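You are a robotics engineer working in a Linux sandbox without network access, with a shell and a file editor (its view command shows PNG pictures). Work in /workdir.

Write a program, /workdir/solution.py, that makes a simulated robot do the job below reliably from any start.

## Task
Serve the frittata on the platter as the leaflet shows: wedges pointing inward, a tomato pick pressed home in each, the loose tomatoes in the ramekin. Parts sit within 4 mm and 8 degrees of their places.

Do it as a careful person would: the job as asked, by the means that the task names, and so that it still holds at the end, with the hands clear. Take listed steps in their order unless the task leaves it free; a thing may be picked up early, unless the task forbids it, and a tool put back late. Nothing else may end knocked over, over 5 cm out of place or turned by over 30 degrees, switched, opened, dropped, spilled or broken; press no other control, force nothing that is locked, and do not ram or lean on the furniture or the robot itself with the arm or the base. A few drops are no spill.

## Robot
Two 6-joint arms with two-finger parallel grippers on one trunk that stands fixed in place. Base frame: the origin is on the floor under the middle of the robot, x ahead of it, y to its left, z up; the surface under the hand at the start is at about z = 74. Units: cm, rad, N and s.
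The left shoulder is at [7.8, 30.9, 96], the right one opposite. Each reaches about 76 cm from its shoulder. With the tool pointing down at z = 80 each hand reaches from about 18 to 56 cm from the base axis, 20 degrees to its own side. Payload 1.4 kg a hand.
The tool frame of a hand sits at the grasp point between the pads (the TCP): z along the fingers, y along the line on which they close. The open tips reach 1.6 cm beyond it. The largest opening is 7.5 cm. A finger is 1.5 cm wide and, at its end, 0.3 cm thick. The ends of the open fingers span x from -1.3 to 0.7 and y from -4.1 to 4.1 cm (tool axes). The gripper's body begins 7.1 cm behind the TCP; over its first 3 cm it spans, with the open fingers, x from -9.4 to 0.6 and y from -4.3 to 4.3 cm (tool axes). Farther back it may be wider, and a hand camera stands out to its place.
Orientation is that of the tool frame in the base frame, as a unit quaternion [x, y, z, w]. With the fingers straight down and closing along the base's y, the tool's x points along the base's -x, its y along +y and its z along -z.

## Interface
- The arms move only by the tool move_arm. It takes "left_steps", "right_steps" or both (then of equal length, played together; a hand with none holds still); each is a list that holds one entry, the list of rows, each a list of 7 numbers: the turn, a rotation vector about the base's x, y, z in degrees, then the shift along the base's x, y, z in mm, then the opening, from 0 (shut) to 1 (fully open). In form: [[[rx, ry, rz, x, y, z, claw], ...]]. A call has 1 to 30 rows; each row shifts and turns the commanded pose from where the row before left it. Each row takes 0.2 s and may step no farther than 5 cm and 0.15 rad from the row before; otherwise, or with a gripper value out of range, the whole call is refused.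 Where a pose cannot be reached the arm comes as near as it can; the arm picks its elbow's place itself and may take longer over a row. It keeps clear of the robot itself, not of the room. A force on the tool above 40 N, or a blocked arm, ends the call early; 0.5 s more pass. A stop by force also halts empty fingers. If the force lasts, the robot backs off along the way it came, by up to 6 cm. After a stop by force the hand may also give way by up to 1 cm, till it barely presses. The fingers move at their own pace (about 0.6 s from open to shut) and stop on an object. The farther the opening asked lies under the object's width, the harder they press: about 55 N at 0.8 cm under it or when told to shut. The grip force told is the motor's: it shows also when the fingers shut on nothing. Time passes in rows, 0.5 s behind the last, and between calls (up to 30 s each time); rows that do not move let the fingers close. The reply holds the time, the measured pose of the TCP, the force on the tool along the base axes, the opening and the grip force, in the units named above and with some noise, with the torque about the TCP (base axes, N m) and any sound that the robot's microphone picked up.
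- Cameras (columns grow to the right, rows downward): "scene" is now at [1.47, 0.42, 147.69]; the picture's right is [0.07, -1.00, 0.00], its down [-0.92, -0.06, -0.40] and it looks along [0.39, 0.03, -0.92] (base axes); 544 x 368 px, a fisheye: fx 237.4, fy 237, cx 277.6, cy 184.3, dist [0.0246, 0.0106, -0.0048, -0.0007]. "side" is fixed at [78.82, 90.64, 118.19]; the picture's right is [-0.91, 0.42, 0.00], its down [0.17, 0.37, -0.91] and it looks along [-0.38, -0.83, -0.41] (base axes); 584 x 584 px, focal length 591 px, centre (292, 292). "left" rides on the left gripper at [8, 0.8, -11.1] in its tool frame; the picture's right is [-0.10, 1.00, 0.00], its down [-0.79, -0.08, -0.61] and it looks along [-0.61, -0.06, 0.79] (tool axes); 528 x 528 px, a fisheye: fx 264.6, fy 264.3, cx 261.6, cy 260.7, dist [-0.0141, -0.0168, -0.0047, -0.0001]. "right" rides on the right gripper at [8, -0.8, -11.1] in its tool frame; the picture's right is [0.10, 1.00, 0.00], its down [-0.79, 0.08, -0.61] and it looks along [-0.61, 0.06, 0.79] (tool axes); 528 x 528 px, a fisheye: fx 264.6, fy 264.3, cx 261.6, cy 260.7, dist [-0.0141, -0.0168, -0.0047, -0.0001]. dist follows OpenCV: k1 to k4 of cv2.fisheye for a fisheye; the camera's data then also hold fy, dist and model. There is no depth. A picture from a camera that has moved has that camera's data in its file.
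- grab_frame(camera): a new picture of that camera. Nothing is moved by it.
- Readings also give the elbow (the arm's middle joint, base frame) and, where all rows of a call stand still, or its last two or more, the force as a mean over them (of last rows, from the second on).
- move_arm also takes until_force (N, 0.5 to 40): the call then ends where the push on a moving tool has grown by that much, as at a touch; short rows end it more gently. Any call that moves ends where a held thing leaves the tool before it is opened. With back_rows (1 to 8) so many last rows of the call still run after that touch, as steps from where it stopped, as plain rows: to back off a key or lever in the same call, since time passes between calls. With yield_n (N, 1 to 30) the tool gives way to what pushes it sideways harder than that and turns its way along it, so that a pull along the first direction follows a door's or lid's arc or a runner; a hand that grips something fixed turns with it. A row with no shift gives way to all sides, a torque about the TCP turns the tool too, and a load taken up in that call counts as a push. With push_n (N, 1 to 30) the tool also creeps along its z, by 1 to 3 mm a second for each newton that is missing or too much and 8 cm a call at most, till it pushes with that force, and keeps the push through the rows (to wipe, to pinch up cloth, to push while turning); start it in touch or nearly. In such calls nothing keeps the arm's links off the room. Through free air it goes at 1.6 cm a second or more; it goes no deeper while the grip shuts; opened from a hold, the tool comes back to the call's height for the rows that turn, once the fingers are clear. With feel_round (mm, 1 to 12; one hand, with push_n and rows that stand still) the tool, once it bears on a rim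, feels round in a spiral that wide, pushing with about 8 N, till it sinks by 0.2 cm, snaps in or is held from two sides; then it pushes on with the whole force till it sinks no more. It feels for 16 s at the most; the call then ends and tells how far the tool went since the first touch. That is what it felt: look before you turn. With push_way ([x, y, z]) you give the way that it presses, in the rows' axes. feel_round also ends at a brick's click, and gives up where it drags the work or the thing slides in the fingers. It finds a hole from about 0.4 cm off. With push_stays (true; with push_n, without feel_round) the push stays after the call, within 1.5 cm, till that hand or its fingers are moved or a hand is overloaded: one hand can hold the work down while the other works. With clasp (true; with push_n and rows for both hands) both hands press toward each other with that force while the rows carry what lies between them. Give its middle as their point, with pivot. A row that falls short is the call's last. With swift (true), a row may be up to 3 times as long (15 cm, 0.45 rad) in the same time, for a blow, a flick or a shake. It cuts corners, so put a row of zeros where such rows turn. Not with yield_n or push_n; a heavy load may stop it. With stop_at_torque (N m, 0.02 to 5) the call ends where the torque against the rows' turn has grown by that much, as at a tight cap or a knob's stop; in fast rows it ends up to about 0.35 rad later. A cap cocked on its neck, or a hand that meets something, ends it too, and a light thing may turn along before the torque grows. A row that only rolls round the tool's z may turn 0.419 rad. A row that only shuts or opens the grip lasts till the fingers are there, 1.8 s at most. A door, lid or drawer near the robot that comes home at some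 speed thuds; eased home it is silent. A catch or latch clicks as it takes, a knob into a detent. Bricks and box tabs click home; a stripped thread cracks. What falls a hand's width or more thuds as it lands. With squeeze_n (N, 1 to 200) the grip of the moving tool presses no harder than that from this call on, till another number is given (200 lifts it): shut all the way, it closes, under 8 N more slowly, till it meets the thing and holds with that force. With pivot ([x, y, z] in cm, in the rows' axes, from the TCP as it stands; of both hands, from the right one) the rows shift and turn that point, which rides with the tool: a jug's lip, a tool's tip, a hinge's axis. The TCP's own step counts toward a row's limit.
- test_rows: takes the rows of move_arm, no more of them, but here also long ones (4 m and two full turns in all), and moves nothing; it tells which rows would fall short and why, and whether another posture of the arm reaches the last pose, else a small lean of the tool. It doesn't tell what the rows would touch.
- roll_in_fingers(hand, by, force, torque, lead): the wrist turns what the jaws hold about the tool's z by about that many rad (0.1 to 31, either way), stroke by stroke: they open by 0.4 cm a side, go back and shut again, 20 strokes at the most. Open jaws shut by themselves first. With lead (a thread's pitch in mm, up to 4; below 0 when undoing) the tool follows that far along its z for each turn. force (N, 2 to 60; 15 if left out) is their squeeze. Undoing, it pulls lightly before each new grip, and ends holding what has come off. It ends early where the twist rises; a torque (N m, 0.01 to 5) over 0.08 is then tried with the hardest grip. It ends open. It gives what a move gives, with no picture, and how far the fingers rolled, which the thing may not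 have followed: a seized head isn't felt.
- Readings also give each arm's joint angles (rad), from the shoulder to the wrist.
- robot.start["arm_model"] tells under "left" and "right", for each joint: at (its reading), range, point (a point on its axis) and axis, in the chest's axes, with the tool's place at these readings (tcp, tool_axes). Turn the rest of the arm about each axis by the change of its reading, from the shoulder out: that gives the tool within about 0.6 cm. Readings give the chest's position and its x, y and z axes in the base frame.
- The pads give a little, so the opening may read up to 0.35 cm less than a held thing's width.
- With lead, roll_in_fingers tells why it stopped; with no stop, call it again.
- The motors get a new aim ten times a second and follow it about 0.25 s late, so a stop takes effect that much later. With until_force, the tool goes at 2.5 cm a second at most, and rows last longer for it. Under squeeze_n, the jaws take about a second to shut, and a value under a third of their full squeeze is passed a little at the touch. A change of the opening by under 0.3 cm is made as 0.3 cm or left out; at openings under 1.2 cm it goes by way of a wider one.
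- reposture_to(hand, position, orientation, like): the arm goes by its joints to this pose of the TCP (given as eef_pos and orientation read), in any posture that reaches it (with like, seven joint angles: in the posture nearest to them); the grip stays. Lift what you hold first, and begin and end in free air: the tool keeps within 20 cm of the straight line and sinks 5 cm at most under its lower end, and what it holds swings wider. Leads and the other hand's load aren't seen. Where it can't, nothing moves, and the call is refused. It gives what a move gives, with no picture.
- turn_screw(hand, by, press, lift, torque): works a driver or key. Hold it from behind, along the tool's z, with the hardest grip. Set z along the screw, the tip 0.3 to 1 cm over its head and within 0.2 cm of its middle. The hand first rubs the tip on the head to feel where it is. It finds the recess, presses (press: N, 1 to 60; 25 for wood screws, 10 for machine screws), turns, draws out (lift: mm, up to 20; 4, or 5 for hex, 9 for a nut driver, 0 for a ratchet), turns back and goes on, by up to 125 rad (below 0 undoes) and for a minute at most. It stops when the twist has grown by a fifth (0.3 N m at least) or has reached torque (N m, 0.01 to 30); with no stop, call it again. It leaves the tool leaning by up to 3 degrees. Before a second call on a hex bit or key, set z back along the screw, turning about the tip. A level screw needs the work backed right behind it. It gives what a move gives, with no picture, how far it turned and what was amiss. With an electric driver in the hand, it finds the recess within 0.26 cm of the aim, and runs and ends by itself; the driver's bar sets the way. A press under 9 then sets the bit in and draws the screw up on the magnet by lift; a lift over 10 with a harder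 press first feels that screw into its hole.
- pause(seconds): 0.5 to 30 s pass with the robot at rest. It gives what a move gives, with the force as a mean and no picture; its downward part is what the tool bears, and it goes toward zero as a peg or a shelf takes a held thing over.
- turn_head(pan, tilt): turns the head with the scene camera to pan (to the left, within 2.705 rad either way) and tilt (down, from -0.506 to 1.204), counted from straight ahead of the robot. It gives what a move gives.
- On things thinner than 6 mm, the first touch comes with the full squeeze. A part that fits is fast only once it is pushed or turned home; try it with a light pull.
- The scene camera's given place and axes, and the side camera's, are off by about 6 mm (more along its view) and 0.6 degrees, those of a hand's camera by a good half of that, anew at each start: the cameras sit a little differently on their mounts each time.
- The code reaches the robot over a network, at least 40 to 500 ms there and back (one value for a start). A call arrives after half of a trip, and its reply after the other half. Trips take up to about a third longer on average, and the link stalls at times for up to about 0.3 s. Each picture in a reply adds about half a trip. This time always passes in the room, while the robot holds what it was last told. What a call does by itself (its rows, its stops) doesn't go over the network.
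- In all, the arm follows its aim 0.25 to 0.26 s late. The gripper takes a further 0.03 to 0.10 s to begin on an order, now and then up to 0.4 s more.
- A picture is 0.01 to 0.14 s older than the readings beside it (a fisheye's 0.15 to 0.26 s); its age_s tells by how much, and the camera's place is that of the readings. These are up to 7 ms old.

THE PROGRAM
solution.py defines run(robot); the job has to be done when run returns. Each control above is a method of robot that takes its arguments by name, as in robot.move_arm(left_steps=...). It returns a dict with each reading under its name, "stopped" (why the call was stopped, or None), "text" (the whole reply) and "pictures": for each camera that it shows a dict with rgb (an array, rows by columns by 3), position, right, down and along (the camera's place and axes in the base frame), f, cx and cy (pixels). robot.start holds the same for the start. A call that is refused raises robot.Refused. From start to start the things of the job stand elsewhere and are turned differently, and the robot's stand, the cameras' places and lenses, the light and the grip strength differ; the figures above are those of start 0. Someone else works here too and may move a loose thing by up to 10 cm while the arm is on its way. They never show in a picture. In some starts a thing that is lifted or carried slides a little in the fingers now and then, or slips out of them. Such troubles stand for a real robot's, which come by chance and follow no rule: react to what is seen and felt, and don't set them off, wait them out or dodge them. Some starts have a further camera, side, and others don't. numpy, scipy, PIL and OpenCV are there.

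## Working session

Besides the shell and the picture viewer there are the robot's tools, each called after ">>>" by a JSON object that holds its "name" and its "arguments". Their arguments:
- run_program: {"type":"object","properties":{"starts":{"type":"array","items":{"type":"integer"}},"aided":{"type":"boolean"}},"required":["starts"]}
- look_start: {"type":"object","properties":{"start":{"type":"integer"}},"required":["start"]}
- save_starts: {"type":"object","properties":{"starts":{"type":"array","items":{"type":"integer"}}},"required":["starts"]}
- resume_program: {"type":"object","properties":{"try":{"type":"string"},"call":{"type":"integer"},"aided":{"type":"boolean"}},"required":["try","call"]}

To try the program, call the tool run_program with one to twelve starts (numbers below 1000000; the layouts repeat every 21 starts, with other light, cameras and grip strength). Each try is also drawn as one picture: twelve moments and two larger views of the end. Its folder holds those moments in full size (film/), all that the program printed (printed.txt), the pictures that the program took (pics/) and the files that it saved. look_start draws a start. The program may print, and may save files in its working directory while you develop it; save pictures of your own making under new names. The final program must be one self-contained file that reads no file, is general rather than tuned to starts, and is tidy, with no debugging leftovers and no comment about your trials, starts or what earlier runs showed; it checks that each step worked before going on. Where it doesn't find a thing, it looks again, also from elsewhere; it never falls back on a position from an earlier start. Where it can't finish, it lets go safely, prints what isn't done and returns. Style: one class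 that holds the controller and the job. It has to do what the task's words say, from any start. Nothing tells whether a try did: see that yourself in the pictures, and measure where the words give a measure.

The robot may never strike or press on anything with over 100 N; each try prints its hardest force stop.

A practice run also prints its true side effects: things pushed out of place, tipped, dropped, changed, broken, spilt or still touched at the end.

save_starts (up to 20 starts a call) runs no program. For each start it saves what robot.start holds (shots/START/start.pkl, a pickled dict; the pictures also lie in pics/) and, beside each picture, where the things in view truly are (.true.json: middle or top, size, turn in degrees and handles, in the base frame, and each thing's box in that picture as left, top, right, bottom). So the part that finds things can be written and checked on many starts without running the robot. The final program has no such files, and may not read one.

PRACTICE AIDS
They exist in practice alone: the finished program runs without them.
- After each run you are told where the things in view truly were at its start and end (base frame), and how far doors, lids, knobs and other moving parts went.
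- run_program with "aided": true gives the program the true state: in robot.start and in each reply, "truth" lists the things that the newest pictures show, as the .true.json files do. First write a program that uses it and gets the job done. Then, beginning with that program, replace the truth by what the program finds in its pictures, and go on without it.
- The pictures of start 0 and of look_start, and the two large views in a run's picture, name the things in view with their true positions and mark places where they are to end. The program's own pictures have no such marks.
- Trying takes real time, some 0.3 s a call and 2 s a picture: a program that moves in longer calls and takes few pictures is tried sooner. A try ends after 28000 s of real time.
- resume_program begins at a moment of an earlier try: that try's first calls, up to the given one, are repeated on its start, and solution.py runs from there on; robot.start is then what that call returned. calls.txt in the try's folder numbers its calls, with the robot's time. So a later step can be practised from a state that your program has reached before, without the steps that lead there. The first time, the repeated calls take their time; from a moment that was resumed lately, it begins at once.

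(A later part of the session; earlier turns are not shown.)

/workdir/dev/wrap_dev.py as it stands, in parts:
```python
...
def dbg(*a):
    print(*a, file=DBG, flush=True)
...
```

>>> {"name": "run_program", "arguments": {"starts": [3,4,5,28,29,30,35,37,39,40], "aided": true}}

```text
start 3: the program ran to its end; ended at 760 s after 480 calls; force stops 0; side effects: fp tomato0 broken; fp tomato1 broken; fp tomato2 broken; fp pick0 broken; fp pick1 broken; fp pick5 broken; picture: runs/062_start3/film.png
truly, at the start (base frame, cm): serving platter middle [56.5, -9.0, 74.8], turned -90.0 degrees; salad ramekin middle [66.8, -31.3, 75.7], turned 22.0 degrees; salad tomato middle [35.2, -18.5, 75.2], turned -147.0 degrees; salad tomato middle [65.6, -40.6, 75.2], turned 116.0 degrees; salad tomato middle [57.0, -49.5, 75.2], turned -106.0 degrees; salad tomato middle [33.7, -29.5, 75.2], turned -131.0 degrees; frittata wedge middle [61.3, 35.7, 75.3], turned -2.0 degrees; frittata wedge middle [49.3, 14.6, 76.5], turned 86.0 degrees; frittata wedge middle [35.6, 0.4, 75.3], turned 44.0 degrees; frittata wedge middle [64.6, 26.6, 76.4], turned 8.0 degrees; frittata wedge middle [58.4, 18.7, 76.5], turned 177.0 degrees; frittata wedge middle [59.7, 10.2, 76.5], turned 1.0 degrees; tomato pick middle [26.4, -23.6, 75.2], turned -107.0 degrees; tomato pick middle [47.7, -27.2, 75.5], turned 17.0 degrees; tomato pick middle [47.7, -49.7, 75.2], turned 148.0 degrees; tomato pick middle [38.9, -12.7, 75.5], turned -174.0 degrees
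truly, at the end (base frame, cm): serving platter middle [56.5, -9.0, 74.8], turned -90.0 degrees; salad ramekin middle [66.8, -31.3, 75.7], turned 22.0 degrees; salad tomato middle [35.1, -18.4, 75.0], turned -147.0 degrees; salad tomato middle [65.6, -40.8, 75.0], turned 116.0 degrees; salad tomato middle [57.0, -49.6, 75.0], turned -106.0 degrees; salad tomato middle [33.7, -29.5, 75.2], turned -131.0 degrees; frittata wedge middle [61.3, 35.7, 75.3], turned -2.0 degrees; frittata wedge middle [49.3, 14.6, 76.5], turned 86.0 degrees; frittata wedge middle [35.6, 0.4, 75.3], turned 44.0 degrees; frittata wedge middle [64.6, 26.6, 76.4], turned 8.0 degrees; frittata wedge middle [58.4, 18.7, 76.5], turned 177.0 degrees; frittata wedge middle [59.7, 10.2, 76.5], turned 1.0 degrees; tomato pick middle [26.4, -23.5, 75.1], turned -56.0 degrees; tomato pick middle [47.5, -26.5, 75.4], turned 79.0 degrees; tomato pick middle [47.7, -49.7, 75.2], turned 148.0 degrees; tomato pick middle [39.0, -12.7, 75.5], turned -107.0 degrees
calls 480 [0, 0, 0] 0 real 763

start 4: the program ran to its end; ended at 636 s after 375 calls; force stops 0; side effects: fp tomato0 broken; fp tomato1 broken; fp tomato2 broken; fp tomato3 broken; fp pick0 broken; fp pick1 broken; picture: runs/062_start4/film.png
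truly, at the start (base frame, cm): serving platter middle [56.5, -9.0, 74.8], turned -90.0 degrees; salad ramekin middle [71.7, -39.6, 75.7], turned -31.0 degrees; salad tomato middle [29.1, -45.5, 75.2], turned -138.0 degrees; salad tomato middle [31.2, -36.1, 75.2], turned 56.0 degrees; salad tomato middle [43.0, -54.4, 75.2], turned -12.0 degrees; salad tomato middle [37.2, -30.3, 75.2], turned -44.0 degrees; frittata wedge middle [37.0, 13.1, 75.3], turned 121.0 degrees; frittata wedge middle [57.5, 31.0, 76.5], turned -98.0 degrees; frittata wedge middle [47.2, 12.0, 76.5], turned 0.0 degrees; frittata wedge middle [39.2, 29.2, 76.1], turned 4.0 degrees; frittata wedge middle [60.4, 20.0, 76.5], turned 180.0 degrees; frittata wedge middle [70.3, 25.9, 75.3], turned -112.0 degrees; tomato pick middle [61.1, -50.6, 75.2], turned -87.0 degrees; tomato pick middle [39.5, -40.2, 75.2], turned -140.0 degrees; tomato pick middle [52.6, -46.0, 75.2], turned -8.0 degrees; tomato pick middle [33.4, -9.2, 75.2], turned -34.0 degrees
truly, at the end (base frame, cm): serving platter middle [56.5, -9.0, 74.8], turned -90.0 degrees; salad ramekin middle [71.7, -39.6, 75.7], turned -31.0 degrees; salad tomato middle [29.3, -45.4, 75.0], turned -138.0 degrees; salad tomato middle [31.2, -36.1, 75.1], turned 56.0 degrees; salad tomato middle [43.1, -54.4, 75.0], turned -12.0 degrees; salad tomato middle [37.3, -30.1, 75.0], turned -43.0 degrees; frittata wedge middle [37.0, 13.1, 75.3], turned 121.0 degrees; frittata wedge middle [57.5, 31.0, 76.5], turned -98.0 degrees; frittata wedge middle [47.2, 12.0, 76.5], turned 0.0 degrees; frittata wedge middle [39.2, 29.2, 76.1], turned 4.0 degrees; frittata wedge middle [60.4, 20.0, 76.5], turned 180.0 degrees; frittata wedge middle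 [70.3, 25.9, 75.3], turned -112.0 degrees; tomato pick middle [61.4, -50.5, 75.1], turned -55.0 degrees; tomato pick middle [39.7, -40.1, 75.2], turned -138.0 degrees; tomato pick middle [52.3, -45.8, 75.2], turned 61.0 degrees; tomato pick middle [33.4, -9.1, 75.1], turned 16.0 degrees
calls 375 [0, 0, 0] 0 real 677

start 5: the program ran to its end; ended at 742 s after 426 calls; force stops 0; side effects: fp tomato0 broken; fp tomato1 broken; fp tomato2 broken; fp tomato3 broken; fp pick0 broken; fp pick2 broken; picture: runs/062_start5/film.png
truly, at the start (base frame, cm): serving platter middle [56.5, 1.0, 74.8], turned -90.0 degrees; salad ramekin middle [77.3, -28.3, 75.7], turned -153.0 degrees; salad tomato middle [38.4, -24.9, 75.2], turned -147.0 degrees; salad tomato middle [56.9, -44.7, 75.2], turned 55.0 degrees; salad tomato middle [51.2, -44.2, 75.2], turned 123.0 degrees; salad tomato middle [58.3, -35.8, 75.2], turned -34.0 degrees; frittata wedge middle [47.2, 38.0, 76.5], turned 0.0 degrees; frittata wedge middle [36.1, 23.5, 75.3], turned 51.0 degrees; frittata wedge middle [47.2, 22.0, 76.5], turned 0.0 degrees; frittata wedge middle [60.4, 38.0, 76.5], turned 180.0 degrees; frittata wedge middle [64.0, 27.4, 76.5], turned -51.0 degrees; frittata wedge middle [61.8, 45.2, 75.3], turned -179.0 degrees; tomato pick middle [34.9, -16.7, 75.2], turned -117.0 degrees; tomato pick middle [27.6, -28.5, 75.2], turned 80.0 degrees; tomato pick middle [53.0, -14.1, 76.5], turned -85.0 degrees; tomato pick middle [35.7, 2.0, 75.2], turned 141.0 degrees
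truly, at the end (base frame, cm): serving platter middle [56.5, 1.0, 74.8], turned -90.0 degrees; salad ramekin middle [77.3, -28.3, 75.7], turned -153.0 degrees; salad tomato middle [38.4, -24.7, 75.0], turned -147.0 degrees; salad tomato middle [56.8, -44.7, 75.0], turned 55.0 degrees; salad tomato middle [51.2, -44.2, 75.0], turned 123.0 degrees; salad tomato middle [58.3, -35.7, 75.0], turned -34.0 degrees; frittata wedge middle [47.2, 38.0, 76.5], turned 0.0 degrees; frittata wedge middle [36.1, 23.5, 75.3], turned 51.0 degrees; frittata wedge middle [47.2, 22.0, 76.5], turned 0.0 degrees; frittata wedge middle [60.4, 38.0, 76.5], turned 180.0 degrees; frittata wedge middle [64.0, 27.4, 76.5], turned -51.0 degrees; frittata wedge middle [61.8, 45.2, 75.3], turned -179.0 degrees; tomato pick middle [35.0, -16.7, 75.1], turned -108.0 degrees; tomato pick middle [27.6, -28.7, 75.2], turned 127.0 degrees; tomato pick middle [53.2, -14.0, 76.3], turned -77.0 degrees; tomato pick middle [36.0, 2.2, 75.0], turned 86.0 degrees
calls 426 [0, 0, 0] 0 real 873

start 28: the program ran to its end; ended at 539 s after 292 calls; force stops 0; side effects: fp tomato0 broken; fp tomato1 broken; fp tomato2 broken; fp tomato3 broken; fp pick0 broken; fp pick1 broken; picture: runs/062_start28/film.png
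truly, at the start (base frame, cm): serving platter middle [56.7, 2.2, 74.8], turned -89.0 degrees; salad ramekin middle [73.6, -24.0, 75.7], turned -45.0 degrees; salad tomato middle [26.1, -14.7, 75.2], turned 135.0 degrees; salad tomato middle [61.1, -40.3, 75.2], turned -101.0 degrees; salad tomato middle [56.3, -38.2, 75.2], turned 57.0 degrees; salad tomato middle [27.7, -22.7, 75.2], turned -67.0 degrees; frittata wedge middle [44.4, 24.1, 76.5], turned 12.0 degrees; frittata wedge middle [47.9, 31.6, 76.5], turned 1.0 degrees; frittata wedge middle [35.2, 8.6, 75.3], turned 97.0 degrees; frittata wedge middle [60.4, 45.3, 76.1], turned 95.0 degrees; frittata wedge middle [68.9, 34.7, 75.7], turned 103.0 degrees; frittata wedge middle [57.7, 31.5, 76.5], turned 98.0 degrees; tomato pick middle [35.8, -40.6, 75.2], turned 123.0 degrees; tomato pick middle [29.7, -33.1, 75.2], turned -115.0 degrees; tomato pick middle [36.7, -7.1, 75.2], turned -49.0 degrees; tomato pick middle [47.7, -27.5, 75.2], turned -30.0 degrees
truly, at the end (base frame, cm): serving platter middle [56.7, 2.2, 74.8], turned -89.0 degrees; salad ramekin middle [73.6, -24.0, 75.7], turned -45.0 degrees; salad tomato middle [26.2, -14.7, 75.0], turned 135.0 degrees; salad tomato middle [61.1, -40.3, 75.1], turned -101.0 degrees; salad tomato middle [56.3, -38.3, 75.0], turned 57.0 degrees; salad tomato middle [27.8, -22.8, 75.0], turned -67.0 degrees; frittata wedge middle [44.4, 24.1, 76.5], turned 12.0 degrees; frittata wedge middle [47.9, 31.6, 76.5], turned 1.0 degrees; frittata wedge middle [35.2, 8.6, 75.3], turned 97.0 degrees; frittata wedge middle [60.4, 45.3, 76.1], turned 95.0 degrees; frittata wedge middle [68.9, 34.7, 75.7], turned 103.0 degrees; frittata wedge middle [57.7,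 31.5, 76.5], turned 98.0 degrees; tomato pick middle [35.7, -40.8, 75.1], turned 174.0 degrees; tomato pick middle [29.5, -32.9, 75.1], turned -170.0 degrees; tomato pick middle [36.4, -7.2, 75.1], turned -107.0 degrees; tomato pick middle [47.6, -27.5, 75.1], turned -47.0 degrees
calls 292 [0, 0, 0] 0 real 732

start 29: the program ran to its end; ended at 830 s after 552 calls; force stops 0; side effects: fp tomato0 broken; fp tomato1 broken; fp tomato3 broken; fp pick0 broken; fp pick2 broken; fp pick3 broken; picture: runs/062_start29/film.png
truly, at the start (base frame, cm): serving platter middle [56.5, 1.0, 74.8], turned -90.0 degrees; salad ramekin middle [64.9, -22.4, 75.7], turned -86.0 degrees; salad tomato middle [39.2, -34.0, 75.2], turned 94.0 degrees; salad tomato middle [39.2, -44.2, 75.2], turned 157.0 degrees; salad tomato middle [67.8, -33.1, 75.2], turned -81.0 degrees; salad tomato middle [51.1, -45.5, 75.2], turned 84.0 degrees; frittata wedge middle [48.0, 38.1, 76.5], turned 9.0 degrees; frittata wedge middle [49.3, 30.2, 76.5], turned 9.0 degrees; frittata wedge middle [36.4, 25.4, 75.3], turned 8.0 degrees; frittata wedge middle [61.9, 45.6, 75.7], turned -172.0 degrees; frittata wedge middle [66.2, 37.0, 76.5], turned -152.0 degrees; frittata wedge middle [64.1, 25.8, 76.5], turned -44.0 degrees; tomato pick middle [47.6, -26.8, 75.2], turned -47.0 degrees; tomato pick middle [54.7, -38.4, 75.2], turned -2.0 degrees; tomato pick middle [32.6, -36.8, 75.2], turned -25.0 degrees; tomato pick middle [31.4, -5.6, 75.2], turned -14.0 degrees
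truly, at the end (base frame, cm): serving platter middle [56.5, 1.0, 74.8], turned -90.0 degrees; salad ramekin middle [64.9, -22.4, 75.7], turned -86.0 degrees; salad tomato middle [39.2, -34.0, 75.0], turned 94.0 degrees; salad tomato middle [39.2, -44.2, 75.0], turned 157.0 degrees; salad tomato middle [67.8, -33.2, 75.2], turned -81.0 degrees; salad tomato middle [51.1, -45.5, 75.0], turned 84.0 degrees; frittata wedge middle [48.0, 38.1, 76.5], turned 9.0 degrees; frittata wedge middle [49.3, 30.2, 76.5], turned 9.0 degrees; frittata wedge middle [36.4, 25.4, 75.3], turned 8.0 degrees; frittata wedge middle [61.9, 45.6, 75.7], turned -172.0 degrees; frittata wedge middle [66.2, 37.0, 76.5], turned -152.0 degrees; frittata wedge middle [64.1, 25.8, 76.5], turned -44.0 degrees; tomato pick middle [47.5, -27.0, 75.2], turned -49.0 degrees; tomato pick middle [54.6, -38.5, 75.1], turned -49.0 degrees; tomato pick middle [32.7, -36.6, 75.1], turned 30.0 degrees; tomato pick middle [31.2, -5.6, 75.1], turned 30.0 degrees
calls 552 [0, 0, 0] 0 real 1025

start 30: the program ran to its end; ended at 579 s after 286 calls; force stops 0; side effects: fp tomato1 broken; fp tomato3 broken; fp pick0 broken; fp pick4 broken; fp pick5 broken; picture: runs/062_start30/film.png
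truly, at the start (base frame, cm): serving platter middle [57.6, 2.3, 74.8], turned -90.0 degrees; salad ramekin middle [66.0, -19.8, 75.7], turned -97.0 degrees; salad tomato middle [37.9, -25.2, 75.2], turned 88.0 degrees; salad tomato middle [57.6, -42.0, 75.2], turned -28.0 degrees; salad tomato middle [39.4, -7.8, 75.2], turned 35.0 degrees; salad tomato middle [24.1, -28.0, 75.2], turned -171.0 degrees; frittata wedge middle [34.9, 17.6, 75.3], turned -108.0 degrees; frittata wedge middle [41.8, 33.2, 76.5], turned -146.0 degrees; frittata wedge middle [34.6, 1.8, 75.3], turned -101.0 degrees; frittata wedge middle [53.2, 47.4, 76.3], turned 18.0 degrees; frittata wedge middle [61.8, 30.2, 76.5], turned -20.0 degrees; frittata wedge middle [65.3, 40.0, 76.7], turned 25.0 degrees; tomato pick middle [36.4, -16.3, 75.2], turned -137.0 degrees; tomato pick middle [32.0, -31.8, 75.2], turned -177.0 degrees; tomato pick middle [41.0, -43.9, 75.2], turned -152.0 degrees; tomato pick middle [60.6, -30.6, 75.2], turned 89.0 degrees
truly, at the end (base frame, cm): serving platter middle [57.6, 2.3, 74.8], turned -90.0 degrees; salad ramekin middle [66.0, -19.8, 75.7], turned -97.0 degrees; salad tomato middle [37.9, -25.1, 75.1], turned 88.0 degrees; salad tomato middle [57.6, -42.0, 75.0], turned -28.0 degrees; salad tomato middle [39.4, -7.7, 75.1], turned 35.0 degrees; salad tomato middle [23.9, -27.9, 75.0], turned -170.0 degrees; frittata wedge middle [34.9, 17.6, 75.3], turned -108.0 degrees; frittata wedge middle [41.8, 33.2, 76.5], turned -146.0 degrees; frittata wedge middle [34.6, 1.8, 75.3], turned -101.0 degrees; frittata wedge middle [53.2, 47.4, 76.3], turned 18.0 degrees; frittata wedge middle [61.8, 30.2, 76.5], turned -20.0 degrees; frittata wedge middle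 [65.3, 40.0, 76.7], turned 25.0 degrees; tomato pick middle [36.5, -16.2, 75.1], turned -110.0 degrees; tomato pick middle [32.0, -31.8, 75.2], turned -177.0 degrees; tomato pick middle [41.0, -43.9, 75.2], turned -152.0 degrees; tomato pick middle [60.6, -30.6, 75.2], turned 89.0 degrees
calls 286 [0, 0, 0] 0 real 757

start 35: the program ran to its end; ended at 457 s after 196 calls; force stops 0; side effects: fp tomato1 broken; fp tomato2 broken; fp tomato3 broken; fp pick5 broken; picture: runs/062_start35/film.png
truly, at the start (base frame, cm): serving platter middle [56.5, -4.0, 74.8], turned -90.0 degrees; salad ramekin middle [65.9, -27.2, 75.7], turned -92.0 degrees; salad tomato middle [58.6, -40.3, 75.2], turned 179.0 degrees; salad tomato middle [25.7, -38.7, 75.2], turned 178.0 degrees; salad tomato middle [27.9, -25.3, 75.2], turned -99.0 degrees; salad tomato middle [36.7, -18.5, 75.2], turned 8.0 degrees; frittata wedge middle [38.8, 37.8, 75.4], turned 21.0 degrees; frittata wedge middle [50.4, 37.0, 76.5], turned 105.0 degrees; frittata wedge middle [39.4, 19.0, 75.7], turned -73.0 degrees; frittata wedge middle [61.0, 43.3, 75.3], turned -97.0 degrees; frittata wedge middle [52.6, 26.0, 76.5], turned 27.0 degrees; frittata wedge middle [68.5, 14.2, 75.7], turned -149.0 degrees; tomato pick middle [43.6, -29.5, 75.8], turned 71.0 degrees; tomato pick middle [56.0, -46.6, 75.2], turned -156.0 degrees; tomato pick middle [40.0, -41.9, 75.2], turned -81.0 degrees; tomato pick middle [63.7, -36.4, 75.2], turned -172.0 degrees
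truly, at the end (base frame, cm): serving platter middle [56.5, -4.0, 74.8], turned -90.0 degrees; salad ramekin middle [65.9, -27.2, 75.7], turned -92.0 degrees; salad tomato middle [58.7, -40.2, 75.2], turned 179.0 degrees; salad tomato middle [25.8, -38.7, 75.0], turned 177.0 degrees; salad tomato middle [27.9, -25.3, 75.0], turned -99.0 degrees; salad tomato middle [36.7, -18.5, 75.1], turned 8.0 degrees; frittata wedge middle [38.8, 37.8, 75.4], turned 21.0 degrees; frittata wedge middle [50.4, 37.0, 76.5], turned 105.0 degrees; frittata wedge middle [39.4, 19.0, 75.7], turned -73.0 degrees; frittata wedge middle [61.0, 43.3, 75.3], turned -97.0 degrees; frittata wedge middle [52.6, 26.0, 76.5], turned 27.0 degrees; frittata wedge middle [68.5, 14.2, 75.7], turned -149.0 degrees; tomato pick middle [43.6, -29.4, 75.7], turned 77.0 degrees; tomato pick middle [56.0, -46.6, 75.2], turned -156.0 degrees; tomato pick middle [40.0, -41.8, 75.1], turned -86.0 degrees; tomato pick middle [63.7, -36.4, 75.2], turned -172.0 degrees
calls 196 [0, 0, 0] 0 real 658

start 37: the program ran to its end; ended at 775 s after 416 calls; force stops 0; side effects: fp tomato1 broken; fp tomato2 broken; fp tomato3 broken; fp pick3 broken; fp pick4 broken; fp pick5 broken; picture: runs/062_start37/film.png
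truly, at the start (base frame, cm): serving platter middle [56.5, -4.0, 74.8], turned -90.0 degrees; salad ramekin middle [67.7, -25.4, 75.7], turned -174.0 degrees; salad tomato middle [65.4, -33.3, 75.2], turned -99.0 degrees; salad tomato middle [73.8, -33.8, 75.2], turned 43.0 degrees; salad tomato middle [46.8, -28.2, 75.8], turned 82.0 degrees; salad tomato middle [33.9, -33.6, 75.2], turned 12.0 degrees; frittata wedge middle [54.3, 39.8, 75.4], turned -151.0 degrees; frittata wedge middle [38.3, 25.4, 75.3], turned 95.0 degrees; frittata wedge middle [33.8, 9.2, 75.3], turned -1.0 degrees; frittata wedge middle [68.2, 25.8, 76.5], turned -73.0 degrees; frittata wedge middle [62.1, 42.5, 75.3], turned -88.0 degrees; frittata wedge middle [63.0, 16.5, 76.5], turned -177.0 degrees; tomato pick middle [43.2, -46.2, 75.2], turned 79.0 degrees; tomato pick middle [25.7, -41.4, 75.2], turned 36.0 degrees; tomato pick middle [28.5, -12.2, 75.2], turned -48.0 degrees; tomato pick middle [53.5, -43.1, 75.2], turned 59.0 degrees
truly, at the end (base frame, cm): serving platter middle [56.5, -4.0, 74.8], turned -90.0 degrees; salad ramekin middle [67.7, -25.4, 75.7], turned -174.0 degrees; salad tomato middle [65.4, -33.0, 75.2], turned -99.0 degrees; salad tomato middle [73.8, -33.8, 75.0], turned 43.0 degrees; salad tomato middle [46.7, -28.1, 75.7], turned 82.0 degrees; salad tomato middle [33.9, -33.5, 75.0], turned 12.0 degrees; frittata wedge middle [54.3, 39.8, 75.4], turned -151.0 degrees; frittata wedge middle [38.3, 25.4, 75.3], turned 95.0 degrees; frittata wedge middle [33.8, 9.2, 75.3], turned -1.0 degrees; frittata wedge middle [68.2, 25.8, 76.5], turned -73.0 degrees; frittata wedge middle [62.1, 42.5, 75.3], turned -88.0 degrees; frittata wedge middle [63.0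, 16.5, 76.5], turned -177.0 degrees; tomato pick middle [43.1, -46.2, 75.2], turned 75.0 degrees; tomato pick middle [25.5, -41.3, 75.1], turned 85.0 degrees; tomato pick middle [28.6, -12.0, 75.1], turned -78.0 degrees; tomato pick middle [53.4, -43.2, 75.1], turned 55.0 degrees
calls 416 [0, 0, 0] 0 real 896

start 39: the program ran to its end; ended at 705 s after 410 calls; force stops 0; side effects: fp tomato0 broken; fp tomato1 broken; fp tomato3 broken; picture: runs/062_start39/film.png
truly, at the start (base frame, cm): serving platter middle [56.5, 1.0, 74.8], turned -90.0 degrees; salad ramekin middle [68.8, -23.0, 75.7], turned -91.0 degrees; salad tomato middle [36.9, -35.8, 75.2], turned -111.0 degrees; salad tomato middle [29.2, -19.8, 75.2], turned 104.0 degrees; salad tomato middle [76.4, -23.9, 75.2], turned 176.0 degrees; salad tomato middle [34.7, -14.5, 75.2], turned 100.0 degrees; frittata wedge middle [44.9, 40.5, 76.5], turned -99.0 degrees; frittata wedge middle [34.8, 18.4, 75.3], turned 12.0 degrees; frittata wedge middle [42.5, 28.7, 76.5], turned -41.0 degrees; frittata wedge middle [60.4, 45.8, 75.3], turned -153.0 degrees; frittata wedge middle [54.9, 30.9, 76.5], turned 91.0 degrees; frittata wedge middle [60.4, 22.0, 76.5], turned 180.0 degrees; tomato pick middle [55.1, -38.1, 75.2], turned -97.0 degrees; tomato pick middle [64.7, -35.3, 75.2], turned -121.0 degrees; tomato pick middle [48.2, -43.4, 75.2], turned 14.0 degrees; tomato pick middle [35.7, -1.2, 75.2], turned 166.0 degrees
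truly, at the end (base frame, cm): serving platter middle [56.5, 1.0, 74.8], turned -90.0 degrees; salad ramekin middle [68.7, -23.1, 75.7], turned -92.0 degrees; salad tomato middle [37.0, -35.8, 75.0], turned -111.0 degrees; salad tomato middle [29.3, -19.8, 75.0], turned 104.0 degrees; salad tomato middle [76.4, -23.9, 75.1], turned 176.0 degrees; salad tomato middle [34.7, -14.6, 75.0], turned 100.0 degrees; frittata wedge middle [44.9, 40.5, 76.5], turned -99.0 degrees; frittata wedge middle [34.8, 18.4, 75.3], turned 12.0 degrees; frittata wedge middle [42.5, 28.7, 76.5], turned -41.0 degrees; frittata wedge middle [60.4, 45.8, 75.3], turned -153.0 degrees; frittata wedge middle [54.9, 30.9, 76.5], turned 91.0 degrees; frittata wedge middle [60.4, 22.0, 76.5], turned 180.0 degrees; tomato pick middle [55.0, -38.0, 75.2], turned -131.0 degrees; tomato pick middle [65.1, -35.3, 75.2], turned -175.0 degrees; tomato pick middle [48.1, -43.5, 75.1], turned 52.0 degrees; tomato pick middle [35.9, -1.1, 75.1], turned -152.0 degrees
calls 410 [0, 0, 0] 0 real 849

start 40: the program ran to its end; ended at 807 s after 515 calls; force stops 0; side effects: fp tomato0 broken; fp tomato1 broken; fp tomato3 broken; fp pick1 broken; fp pick2 broken; fp pick4 broken; picture: runs/062_start40/film.png
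truly, at the start (base frame, cm): serving platter middle [56.5, 6.0, 74.8], turned -90.0 degrees; salad ramekin middle [78.4, -20.6, 75.7], turned 88.0 degrees; salad tomato middle [63.3, -33.9, 75.2], turned 96.0 degrees; salad tomato middle [36.3, -26.4, 75.2], turned -129.0 degrees; salad tomato middle [37.0, -14.5, 75.2], turned 33.0 degrees; salad tomato middle [57.4, -33.6, 75.2], turned 88.0 degrees; frittata wedge middle [54.9, 53.0, 75.6], turned -150.0 degrees; frittata wedge middle [36.9, 41.6, 75.3], turned -71.0 degrees; frittata wedge middle [36.1, 10.9, 75.3], turned 90.0 degrees; frittata wedge middle [45.8, 27.6, 76.5], turned 114.0 degrees; frittata wedge middle [34.5, 26.7, 75.3], turned -43.0 degrees; frittata wedge middle [64.6, 28.2, 76.5], turned 169.0 degrees; tomato pick middle [65.9, -13.5, 75.2], turned 153.0 degrees; tomato pick middle [30.8, -36.1, 75.2], turned -11.0 degrees; tomato pick middle [36.1, 2.1, 75.2], turned 167.0 degrees; tomato pick middle [24.5, -13.2, 75.2], turned -67.0 degrees
truly, at the end (base frame, cm): serving platter middle [56.5, 6.0, 74.8], turned -90.0 degrees; salad ramekin middle [78.4, -20.6, 75.7], turned 88.0 degrees; salad tomato middle [63.3, -34.0, 75.1], turned 96.0 degrees; salad tomato middle [36.1, -26.4, 75.0], turned -129.0 degrees; salad tomato middle [37.0, -14.7, 75.2], turned 32.0 degrees; salad tomato middle [57.4, -33.7, 75.1], turned 88.0 degrees; frittata wedge middle [54.9, 53.0, 75.6], turned -150.0 degrees; frittata wedge middle [36.9, 41.6, 75.3], turned -71.0 degrees; frittata wedge middle [36.1, 10.9, 75.3], turned 90.0 degrees; frittata wedge middle [45.8, 27.6, 76.5], turned 114.0 degrees; frittata wedge middle [34.5, 26.7, 75.3], turned -43.0 degrees; frittata wedge middle [64.6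, 28.2, 76.5], turned 169.0 degrees; tomato pick middle [65.9, -13.5, 75.2], turned 153.0 degrees; tomato pick middle [30.7, -36.2, 75.1], turned -16.0 degrees; tomato pick middle [36.1, 1.8, 75.1], turned -145.0 degrees; tomato pick middle [24.4, -13.2, 75.2], turned -62.0 degrees
calls 515 [0, 0, 0] 0 real 918
```

```bash
cd /workdir; cat > dev/gs3.py <<'EOF'
import sys,collections,glob,numpy as np
N=collections.Counter();Bd=collections.defaultdict(list);F=collections.defaultdict(list)
for f in sorted(glob.glob('/workdir/runs/%s_*/dbg.txt'%sys.argv[1])):
    L=[l.split() for l in open(f) if l.startswith(('RES','NEW'))]
    G=[]
    for l in L:
        if l[0]=='NEW': G.append([])
        else: G[-1].append([l[1],l[2]]+list(map(float,l[3:])))
    for g in G:
        if not g: continue
        for r in g: N[r[0],r[1]]+=1; F[r[0],r[1]].append(r[5])
        r=g[-1]
        if r[4]<2.3 and r[5]<0.4 or r[4]<2.1:
            Bd[r[0],r[1]].append('%s#%d %.2f>%.2f %.2f/%.0f t%.1f'%(f.split('/')[-2][9:],len(g),*r[2:]))
for k in sorted(N): print(k,N[k],len(Bd[k]),np.percentile(F[k],[5,50,90,99]).round(1),' | '.join(Bd[k]))
EOF
python dev/gs3.py 062
```

```text
('pick', 'a') 158 8 [ 0.1  3.1  8.8 11.6] 28#3 3.10>2.30 2.29/0 t1.5 | 29#18 3.18>2.30 2.28/0 t0.9 | 3#11 3.53>2.27 2.24/0 t0.8 | 30#5 3.14>2.27 2.24/0 t1.1 | 37#23 3.54>2.28 2.24/0 t1.2 | 39#8 3.14>2.33 2.27/0 t1.7 | 40#18 3.25>2.26 2.27/0 t0.8 | 5#12 3.44>2.32 2.28/0 t1.8
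('pick', 'b') 181 23 [ 0.1  4.5 10.5 36.3] 28#12 3.78>2.25 2.29/0 t5.5 | 28#8 3.32>2.22 1.86/33 t1.1 | 28#8 3.04>2.22 1.89/35 t1.1 | 28#16 3.35>2.21 2.23/0 t1.1 | 28#8 3.32>2.19 2.23/0 t1.7 | 29#12 3.75>2.20 2.25/0 t1.1 | 29#24 3.75>2.21 2.25/0 t5.6 | 3#7 3.85>2.21 2.20/0 t1.2 | 3#6 3.74>2.23 2.27/0 t1.3 | 35#4 3.28>2.22 1.84/36 t1.3 | 35#9 3.16>2.23 1.96/41 t1.2 | 37#4 3.54>2.23 2.23/0 t1.2 | 37#24 3.91>2.20 1.85/36 t1.3 | 39#14 3.42>2.20 2.24/0 t1.0 | 4#3 3.12>2.20 1.87/38 t1.3 | 4#7 3.17>2.25 2.27/0 t1.0 | 4#2 3.17>2.22 2.20/0 t1.2 | 40#3 3.16>2.20 2.16/0 t0.8 | 40#3 3.14>2.20 2.24/0 t1.1 | 40#18 3.86>2.19 2.16/0 t1.0 | 5#12 3.10>2.19 2.23/0 t1.2 | 5#14 3.04>2.19 1.80/33 t1.2 | 5#6 3.55>2.22 1.84/33 t1.3
('pick', 'c') 161 7 [ 1.8  5.2  8.1 25.9] 29#17 3.24>2.18 2.25/0 t1.1 | 29#24 3.18>2.12 2.01/7 t1.2 | 30#5 3.04>2.19 2.08/2 t1.4 | 30#14 2.98>2.18 2.21/0 t2.1 | 35#2 3.04>2.16 1.92/41 t2.1 | 37#9 3.54>2.10 2.02/5 t1.8 | 37#8 3.08>2.14 1.84/38 t2.1
('pick', 'd') 159 3 [ 2.   4.9  8.5 19.4] 37#15 3.45>0.00 2.07/8 t1.8 | 4#8 3.72>0.00 1.94/6 t2.0 | 40#10 3.08>0.00 1.96/6 t2.1
('tomato', 'a') 177 7 [0.1 2.5 7.5 9.1] 28#2 3.63>2.32 2.29/0 t1.6 | 37#37 3.66>2.33 2.28/0 t1.9 | 37#5 3.20>2.29 2.24/0 t2.0 | 4#56 3.48>2.26 2.22/0 t1.8 | 4#5 3.06>2.26 2.27/0 t1.0 | 40#15 3.47>2.25 2.27/0 t1.3 | 5#1 3.88>2.27 2.24/0 t1.1
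('tomato', 'b') 168 14 [ 0.1  4.4  9.3 13.5] 28#13 3.75>2.22 2.20/0 t1.7 | 28#11 3.35>2.24 2.23/0 t1.6 | 29#4 3.12>2.20 2.22/0 t1.1 | 29#16 3.93>2.19 2.16/0 t1.1 | 3#29 3.64>2.22 2.17/0 t1.6 | 3#3 3.81>2.20 2.20/0 t1.1 | 3#4 3.67>2.22 1.93/5 t1.1 | 30#16 3.10>2.25 2.21/0 t1.2 | 35#4 3.32>2.22 2.24/0 t1.8 | 35#12 3.52>2.24 2.24/0 t1.2 | 35#14 3.44>2.21 2.08/7 t1.5 | 39#5 3.71>2.24 2.21/0 t1.0 | 4#2 3.34>2.20 2.18/0 t1.6 | 5#13 3.54>2.20 2.24/0 t1.0
('tomato', 'c') 188 6 [ 1.7  4.5  7.9 17. ] 28#3 3.32>2.19 2.05/40 t1.3 | 30#35 3.33>2.13 2.08/4 t1.6 | 30#4 3.33>2.11 2.05/44 t2.3 | 35#4 3.48>2.15 2.16/0 t1.6 | 4#22 3.21>2.13 2.20/0 t1.2 | 5#24 3.10>2.16 2.23/0 t1.1
('tomato', 'd') 186 10 [ 2.   5.2 11.2 19.4] 29#3 3.03>0.00 1.83/6 t1.6 | 30#13 3.23>0.00 1.98/2 t1.8 | 37#11 2.98>0.00 1.82/2 t1.6 | 37#9 3.47>0.00 2.09/6 t2.1 | 39#9 3.42>0.00 1.73/6 t1.8 | 39#18 3.52>0.00 1.86/7 t1.8 | 39#15 3.62>0.00 2.05/3 t2.2 | 40#49 3.70>0.00 1.85/2 t2.0 | 40#9 3.58>0.00 2.02/2 t1.8 | 5#14 3.50>0.00 1.74/20 t2.1
```

```bash
cd /workdir; grep -n -A12 "TAKE right tomato" runs/051_start4/dbg.txt | cut -c1-150 | head -40; sed -n 1,5p runs/051_start4/calls.txt; ls runs | cut -c1-3 | uniq -c | tail -22 | tr '\n' ' '
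```

```text
51:[116 305s] TAKE right tomato [ 37.52 -29.78  75.17] gap 3.9 cost 0.0 ybt [50.  0. 15.] at [-0.  0. -0.] 
52-[118 311s]   obs r slack [-0.19 -2.77 -1.57 -0.64 -1.15 -0.4 ] | tomato [ 37.52 -29.84  75.19] -0.0 d[-0.   -0.    0.    0.   -0.06  0.02] m1.00/36
53-[119 314s]   settle r 1 [-0.14  0.03 -0.01]
54-[121 320s]   settle r 2 [-0.01  0.06  0.05]
55-[122 320s]   fingers 2.31 (2.33, 1.8)
56-[123 320s]   obs r slack [-0.56 -3.98 -1.58  0.55 -1.64 -1.88] | tomato [ 37.49 -29.79  75.19] -0.0 d[ 0.   -0.    0.   -0.03  0.05 -0.  ] m1.00/25
57-[124 324s] SET_DOWN
58-[124 324s]   release [42.81 -4.99 76.88] 41.4 gap 3.0 cost 1.3
59-[126 329s]   obs r slack [-0.94  0.6  -1.08  0.38 -1.8  -1.17] | ramekin [42.84 -6.74 74.8 ] 21.4 d[0. 0. 0. 0. 0. 0.] m0.83/69 true [42.6, -7.4, 7
60-[126 329s]   release [42.81 -4.99 76.88] 41.4 gap 3.0 cost 1.0
61-[128 333s]   obs r slack [-1.02  0.03 -0.67  0.78 -1.86 -0.68] | ramekin [42.84 -6.74 74.8 ] 21.4 d[0. 0. 0. 0. 0. 0.] m0.67/48 true [42.6, -7.4, 7
62-[130 339s]   settle r 2 [ 0.07 -0.01  0.05]
63-[131 341s]   settle r 0 [ 0.03 -0.02  0.02]
--
67:[134 345s] TAKE right tomato [ 31.51 -35.64  75.18] gap 3.9 cost 0.0 ybt [70.  0. 15.] at [ 0.  0. -0.] 
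68-[136 350s]   obs r slack [ 0.72 -3.3  -0.53 -0.3   1.84 -0.63] | tomato [ 31.51 -35.61  75.19] -0.0 d[-0.    0.    0.    0.01  0.02  0.01] m1.00/36
69-[137 353s]   settle r 1 [-0.11 -0.01  0.01]
70-[138 356s]   settle r 1 [-0.03  0.03  0.1 ]
71-[139 357s]   fingers 2.26 (2.29, 3.4)
72-[140 357s]   obs r slack [ 1.94 -5.93  0.41  0.35  3.1  -1.33] | tomato [ 31.48 -35.63  75.19] -0.0 d[-0.   -0.    0.   -0.03 -0.01 -0.  ] m1.00/24
73-[141 360s] SET_DOWN
74-[141 360s]   release [42.88 -8.49 76.88] 22.0 gap 3.0 cost 1.7
75-[143 366s]   obs r slack [ 0.9   1.73 -0.91 -0.47 -0.3  -1.44] | ramekin [42.84 -6.74 74.8 ] 21.4 d[0. 0. 0. 0. 0. 0.] m0.83/59 true [42.6, -7.4, 7
76-[143 366s]   release [42.88 -8.49 76.88] 22.0 gap 3.0 cost 1.1
77-[145 369s]   obs r slack [ 0.95  1.11 -0.09  0.26 -0.82 -0.24] | ramekin [42.84 -6.74 74.8 ] 21.4 d[0. 0. 0. 0. 0. 0.] m0.72/46 true [42.6, -7.4, 7
78-[147 375s]   settle r 2 [0.09 0.   0.05]
79-[150 382s]   settle r 2 [ 0.07 -0.    0.  ]
--
83:[153 386s] TAKE right tomato [ 29.39 -45.06  75.19] gap 3.9 cost 0.0 ybt [-100.    0.   15.] at [-0. -0. -0.] 
84-[156 397s]   obs r slack [ 3.19 -0.32 -0.73 -0.57  1.88  0.95] | tomato [ 29.42 -45.11  75.19] 0.0 d[ 0.   -0.   -0.    0.03 -0.05 -0.  ] m1.00/36 
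85-[157 400s]   settle r 1 [-0.08  0.06  0.01]
86-[158 403s]   settle r 1 [ 0.03  0.01 -0.01]
87-[159 404s]   fingers 2.31 (2.33, 1.8)
88-[160 404s]   obs r slack [ 3.54 -1.06 -1.06 -0.56  1.96  0.73] | tomato [ 29.49 -45.13  75.19] 0.0 d[-0.   -0.    0.    0.07 -0.02 -0.  ] m1.00/24 
89-[161 407s] SET_DOWN
90-[161 407s]   release [41.09 -6.78 77.28] 112.3 gap 3.5 cost 2.8
91-[164 415s]   obs r slack [-1.    1.62  0.02  0.12 -1.33 -1.21] | ramekin [42.84 -6.74 74.8 ] 21.4 d[0. 0. 0. 0. 0. 0.] m0.66/67 true [42.6, -7.4, 7
92-[164 415s]   release [41.09 -6.78 77.68] 112.3 gap 3.5 cost 2.0
93-[166 418s]   obs r slack [-0.7   0.92  0.37  1.21 -2.15 -0.91] | ramekin [42.84 -6.74 74.8 ] 21.4 d[0. 0. 0. 0. 0. 0.] m0.62/60 true [42.6, -7.4, 7
94-[168 424s]   settle r 2 [ 0.02 -0.03 -0.09]
1 5.1 s move_arm
2 7.3 s move_arm
3 10.1 s move_arm
4 10.2 s grab_frame
5 15.1 s move_arm
      1 041       1 042       4 043       4 044       6 045       1 046       1 047       2 048       7 049       9 050      10 051       1 052       1 053       1 054       1 055       1 056       1 057       1 058       1 059       1 060       1 061      10 062 
```

```bash
cd /workdir; cat > dev/gs4.py <<'EOF'
import sys,re,glob,numpy as np,collections
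R=[]
for f in sorted(glob.glob('/workdir/runs/04[5-9]_*/dbg.txt')+glob.glob('/workdir/runs/05[01]_*/dbg.txt')):
    T={int(l.split()[0]):float(l.split()[1]) for l in open(f.replace('dbg','calls')) if l[0].isdigit()}
    kind=None
    for l in open(f):
        m=re.match(r'\[(\d+) .*TAKE (\w+) (\w+) .*gap ([\d.]+)',l)
        if m: kind,gap,k=m[3],float(m[4]),0; continue
        m=re.match(r'\[(\d+) .*fingers ([\d.]+) \(([\d.]+), ([-\d.]+)\)',l)
        if m and kind:
            n=int(m[1]); 
            if n in T and n-1 in T: R.append((f.split('/')[-2],kind,k,gap,float(m[2]),float(m[3]),float(m[4]),T[n]-T[n-1]))
            k+=1
            if float(m[4])>1.1: kind=None
        if 'obs' in l and kind and k: kind=None
for kind in ('tomato','pick','wedge'):
    r=[x for x in R if x[1]==kind and x[2]==0]; a=np.array([x[3:] for x in r])
    print(kind,len(r),'order',np.percentile(a[:,1],[1,10,50,90,99]),'force',np.percentile(a[:,3],[1,10,25,50,75,90,95,99,100]).round(1),'time',np.percentile(a[:,4],[1,10,50,90,95,99]).round(1), 'gap-order',np.percentile(a[:,2]-a[:,1],[0,1,5,50,95,100]).round(2))
    print('  big',[(x[0][:3]+x[0][9:],*x[3:7],round(x[7],1)) for x in r if x[6]>6][:30])
EOF
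python dev/gs4.py
python - <<'EOF'
import glob,numpy as np
R=[]
for f in sorted(glob.glob('/workdir/runs/062_*/dbg.txt')):
    for l in open(f):
        if l.startswith('RES'):
            p=l.split()
            if p[2] in 'ab': R.append(list(map(float,p[3:])))
R=np.array(R); step=R[:,0]-R[:,1]; fr=(step/0.1)%1
bad=((R[:,2]<2.3)&(R[:,3]<0.4))|(R[:,2]<2.1)
for lo in np.arange(0,1,.1):
    m=(fr>=lo-1e-6)&(fr<lo+.1-1e-6); print('%.1f'%lo,m.sum(),'bad',bad[m].sum(),'extra',(R[m,3]>6.5).sum(),'gap-order %.3f'%np.median((R[m,2]-R[m,1])), 't',np.percentile(R[m,4],[25,50,75]))
for lo in np.arange(.6,1.8,.1):
    m=(step>=lo)&(step<lo+.1); print('step %.1f'%lo,m.sum(),'bad',bad[m].sum(),'extra',(R[m,3]>6.5).sum())
EOF
```

```text
tomato 123 order [2.25   2.26   2.32   3.528  4.1378] force [0.  0.  0.2 1.8 2.8 3.2 3.3 3.6 8.6] time [0.9 1.  1.1 1.3 1.3 1.7] gap-order [-0.06 -0.02 -0.02  0.02  0.04  0.06]
  big [('05135', 3.9, 2.26, 2.2, 8.6, 1.2)]
pick 221 order [2.25 2.26 2.31 4.   4.16] force [ 0.   0.   0.1  2.4  3.   3.5  3.9  6.3 11.1] time [0.8 1.  1.1 1.6 1.9 2. ] gap-order [-0.04 -0.02 -0.02  0.02  0.05  0.16]
  big [('05011', 4.0, 2.32, 2.46, 9.5, 1.4), ('0505', 4.0, 2.26, 2.42, 11.1, 1.1), ('0514', 3.2, 2.33, 2.44, 6.7, 1.0)]
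wedge 377 order [3.1652 3.62   5.     6.62   6.7048] force [ 0.   0.1  1.5  2.8  4.1  6.7  8.1 12.  48.6] time [0.8 1.  1.  1.3 1.4 1.8] gap-order [-0.3  -0.08 -0.02  0.03  0.11  0.21]
  big [('05011', 6.4, 4.98, 4.92, 48.6, 1.0), ('05012', 6.4, 4.98, 5.08, 7.0, 1.2), ('05012', 5.9, 3.66, 3.75, 6.2, 1.1), ('05012', 5.9, 3.58, 3.68, 6.2, 1.2), ('05019', 6.4, 5.0, 5.21, 15.5, 1.4), ('0503', 5.9, 3.6, 3.71, 7.6, 1.1), ('0504', 5.9, 3.62, 3.74, 8.0, 1.0), ('0504', 5.9, 3.58, 3.67, 6.8, 1.0), ('0504', 5.9, 3.66, 3.85, 11.7, 1.0), ('0504', 6.4, 4.97, 5.06, 7.6, 1.0), ('0504', 5.9, 3.6, 3.81, 12.9, 1.0), ('0504', 5.9, 3.62, 3.78, 10.8, 1.0), ('0504', 7.3, 5.0, 5.13, 7.9, 1.0), ('0504', 5.9, 3.6, 3.72, 8.1, 1.0), ('0504', 5.9, 3.66, 3.76, 7.6, 1.0), ('0504', 5.9, 3.58, 3.74, 8.7, 1.0), ('0504', 7.3, 4.95, 5.1, 10.4, 1.0), ('0504', 7.3, 5.02, 5.17, 8.7, 1.0), ('0504', 7.3, 5.02, 5.15, 8.1, 1.0), ('0504', 5.9, 3.58, 3.74, 10.5, 1.0), ('0504', 7.3, 4.97, 5.06, 7.3, 1.0), ('0505', 5.9, 3.64, 3.73, 6.7, 1.1), ('0505', 5.9, 3.64, 3.78, 9.0, 1.1), ('0505', 5.9, 3.6, 3.7, 6.1, 1.1), ('0506', 5.9, 3.66, 3.76, 7.4, 1.0), ('0506', 5.9, 3.63, 3.74, 8.5, 1.0), ('0507', 5.9, 3.65, 3.74, 6.8, 1.0), ('0507', 5.9, 3.62, 3.72, 6.9, 1.0), ('0507', 5.9, 3.62, 3.72, 6.4, 1.0), ('0507', 5.9, 3.62, 3.77, 7.8, 1.0)]
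0.0 41 bad 2 extra 6 gap-order 0.030 t [1.  1.  1.1]
0.1 70 bad 10 extra 23 gap-order 0.005 t [1.  1.2 1.3]
0.2 69 bad 9 extra 46 gap-order -0.030 t [1.  1.1 1.3]
0.3 68 bad 7 extra 54 gap-order -0.050 t [1.1 1.2 1.4]
0.4 71 bad 7 extra 42 gap-order -0.030 t [1.05 1.1  1.2 ]
0.5 78 bad 5 extra 26 gap-order -0.010 t [1.  1.1 1.2]
0.6 59 bad 4 extra 3 gap-order 0.020 t [1.  1.  1.2]
0.7 68 bad 3 extra 1 gap-order 0.030 t [0.975 1.    1.1  ]
0.8 74 bad 2 extra 0 gap-order 0.040 t [1.    1.    1.075]
0.9 59 bad 1 extra 2 gap-order 0.040 t [1.  1.  1.1]
step 0.6 7 bad 0 extra 0
step 0.7 49 bad 0 extra 8
step 0.8 86 bad 8 extra 24
step 0.9 78 bad 10 extra 24
step 1.0 76 bad 3 extra 25
step 1.1 73 bad 5 extra 20
step 1.2 72 bad 7 extra 23
step 1.3 76 bad 5 extra 28
step 1.4 64 bad 3 extra 20
step 1.5 65 bad 5 extra 23
step 1.6 36 bad 4 extra 10
step 1.7 5 bad 2 extra 2
step 1.8 0 bad 0 extra 0
```

```bash
cd /workdir; python - <<'EOF'
import glob,numpy as np
for f in sorted(glob.glob('/workdir/runs/062_*/dbg.txt')):
    for l in open(f):
        if l.startswith('RES'):
            p=l.split()
            if p[2] in 'ab':
                r=list(map(float,p[3:])); fr=((r[0]-r[1])/0.1+1e-6)%1
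                if fr>=0.55 and (r[2]<2.3 and r[3]<0.4 or r[2]<2.1 or r[4]>1.45): print(f.split('/')[-2],p[1],r,'%.1f'%fr)
EOF
grep -h "fingers\|RES\|TEXT" runs/05[2-6]_start39/dbg.txt | head -60 | cut -c1-120; grep -n -B6 -A6 "4.92, 48.6" runs/050_start11/dbg.txt | cut -c1-170
```

```text
062_start29 pick [3.18, 2.3, 2.28, 0.0, 0.9] 0.8
062_start3 tomato [3.74, 2.35, 2.38, 1.5, 5.5] 0.9
062_start3 pick [3.53, 2.27, 2.24, 0.1, 0.8] 0.6
062_start30 tomato [3.58, 2.32, 2.34, 2.0, 1.5] 0.6
062_start30 pick [3.14, 2.27, 2.24, 0.1, 1.1] 0.7
062_start35 tomato [3.52, 2.24, 2.24, 0.0, 1.2] 0.8
062_start35 pick [3.28, 2.22, 1.84, 35.8, 1.3] 0.6
062_start35 pick [3.4, 2.31, 2.36, 0.1, 1.7] 0.9
062_start37 pick [3.54, 2.28, 2.24, 0.1, 1.2] 0.6
062_start37 pick [3.04, 2.35, 2.36, 1.5, 5.8] 0.9
062_start39 tomato [3.71, 2.24, 2.21, 0.1, 1.0] 0.7
062_start39 tomato [3.81, 2.32, 2.34, 0.0, 1.7] 0.9
062_start40 pick [3.16, 2.2, 2.16, 0.3, 0.8] 0.6
062_start40 pick [3.25, 2.26, 2.27, 0.3, 0.8] 0.9
062_start40 pick [3.86, 2.19, 2.16, 0.0, 1.0] 0.7
062_start5 pick [3.07, 2.3, 2.32, 2.4, 1.7] 0.7
[199 494s]   fingers 2.32 (2.34, 0.0)
[202 499s]   fingers 2.72 (2.72, 0.0)
[203 500s]   fingers 2.32 (2.34, 0.2)
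[205 501s]   fingers 3.90 (3.94, 0.1)
[206 502s]   fingers 2.72 (2.75, 0.0)
[207 503s]   fingers 2.32 (2.34, 0.1)
[209 504s]   fingers 3.90 (3.94, 0.1)
[210 505s]   fingers 2.72 (2.75, 0.0)
[211 506s]   fingers 2.32 (2.34, 0.0)
[213 508s]   fingers 3.90 (3.94, 0.0)
[214 508s]   fingers 2.72 (2.75, 0.1)
[215 510s]   fingers 2.32 (2.34, 0.1)
[217 511s]   fingers 3.90 (3.94, 0.0)
[218 512s]   fingers 2.32 3 (2.14, 0.0)
[220 514s]   fingers 3.90 (3.94, 0.1)
[221 515s]   fingers 2.32 3 (2.34, 0.0)
[223 516s]   fingers 3.90 (3.94, 0.0)
[224 518s]   fingers 2.32 3 (2.34, 0.1)
[226 519s]   fingers 3.90 (3.94, 0.1)
[227 520s]   fingers 2.32 (2.34, 0.1)
[229 521s]   fingers 3.90 (3.94, 0.0)
[230 522s]   fingers 2.32 (2.34, 0.2)
[232 524s]   fingers 3.90 (3.94, 0.0)
[233 524s]   fingers 2.32 (2.34, 0.1)
[235 526s]   fingers 3.90 (3.94, 0.0)
[201 496s]   fingers 2.82 (2.82, 0.0)
[204 497s]   fingers 3.32 (3.33, 0.1)
[205 498s]   fingers 2.72 (2.72, 0.0)
[208 499s]   fingers 3.22 (3.23, 0.0)
[209 500s]   fingers 2.62 (2.62, 0.0)
[212 502s]   fingers 3.12 (3.14, 0.1)
[213 503s]   fingers 2.52 (2.53, 0.1)
[216 504s]   fingers 3.02 (3.01, 0.1)
[217 505s]   fingers 2.42 (2.43, 0.2)
[220 507s]   fingers 2.92 (2.91, 0.1)
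[221 508s]   fingers 2.32 (2.34, 0.1)
[224 510s]   fingers 2.82 (2.82, 0.1)
   TEXT 199 stopped in row 1 (right hand): the held thing left the tool; the commanded pose is now the measured one
[199 494s]   fingers 2.32 (2.34, 0.0)
RES (0.05, 0, 0.3) [ 0.27 -0.07  0.69] [ 0.9  -0.41 -0.54] (2.34, 0.0) [76.4, -23.9, 75.0]
[201 495s]   fingers 3.90 (3.94, 0.0)
[198 493s]   fingers 2.42 (2.43, 0.1)
RES 2.43 0.1 [76.4, -24.0, 75.2]
[201 495s]   fingers 0.00 1 (2.05, 5.3)
RES 1 2.05 5.3 [76.4, -24.0, 75.2]
[205 497s]   fingers 0.00 2 (2.05, 5.1)
RES 2 2.05 5.1 [76.4, -24.0, 75.2]
[209 499s]   fingers 0.00 3 (2.05, 4.9)
RES 3 2.05 4.9 [76.4, -24.0, 75.2]
[213 501s]   fingers 0.00 4 (2.05, 4.8)
RES 4 2.05 4.8 [76.4, -24.0, 75.2]
[217 503s]   fingers 0.00 5 (2.05, 4.8)
RES 5 2.05 4.8 [76.4, -24.0, 75.2]
[221 505s]   fingers 0.00 6 (2.05, 4.9)
RES 6 2.05 4.9 [76.4, -24.0, 75.2]
[225 507s]   fingers 0.00 7 (2.05, 5.4)
RES 7 2.05 5.4 [76.4, -24.0, 75.2]
[229 509s]   fingers 0.00 8 (2.05, 4.9)
RES 8 2.05 4.9 [76.4, -24.0, 75.2]
[233 512s]   fingers 0.00 9 (1.98, 9.1)
265-[410 990s]   INSPECT wedge d [-0.   -0.   -0.07 -0.02  0.05 -0.  ] m0.88/200 local [36.24 17.85 -0.8 ] -150 platter [42.51  6.03 74.  ] 1.6 elev [55, 57]
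266-[410 990s] STEP 20 {'ramekin': 1, 'tomato': 4, 'wedge': 5, 'pick': 0} 0 real 1014
267-[410 990s] TAKE left wedge [71.73 45.   75.3 ] gap 6.4 cost 4.1 ybt [51. -8. 46.] at [ 3.34 -0.    0.3 ] I
268-[413 999s]   obs l slack [ 2.26 -0.35  0.13  0.39  0.78 -0.4 ] | wedge [71.73 45.   75.3 ] -118.7 d[0. 0. 0. 0. 0. 0.] m0.90/100 true [71.8, 44.7, 75.3] -119.0/0
269-[414 1002s]   settle l 1 [0.06 0.03 0.11]
270-[418 1012s]   settle l 4 [0.33 0.01 0.25]
271:[419 1013s]   fingers 4.98 (4.92, 48.6)
272-[421 1015s]   fingers 0.00 14 (4.84, 15.7)
273-[422 1015s]   obs l slack [ 1.86  0.04  1.43  1.93  1.14 -1.65] | wedge [71.52 45.21 75.3 ] -118.1 d[ 0.02 -0.04  0.65 -0.21  0.21  0.  ] m0.85/73 true [71.7, 45.0, 7
274-[423 1018s] LAY_ASIDE
275-[423 1018s] SET_DOWN
276-[423 1018s]   release [33.   52.   75.27] -58.1 gap 6.0 cost 2.7
277-[426 1028s]   obs l slack [-0.33 -1.04 -1.45 -0.97 -0.25  0.63] | HELD [-2.47  0.67  3.4 ] at [33.73 50.77 79.57] d[0. 0. 0. 0. 0. 0.] m0.51/73 b45 true [33.5, 50.6, 
```

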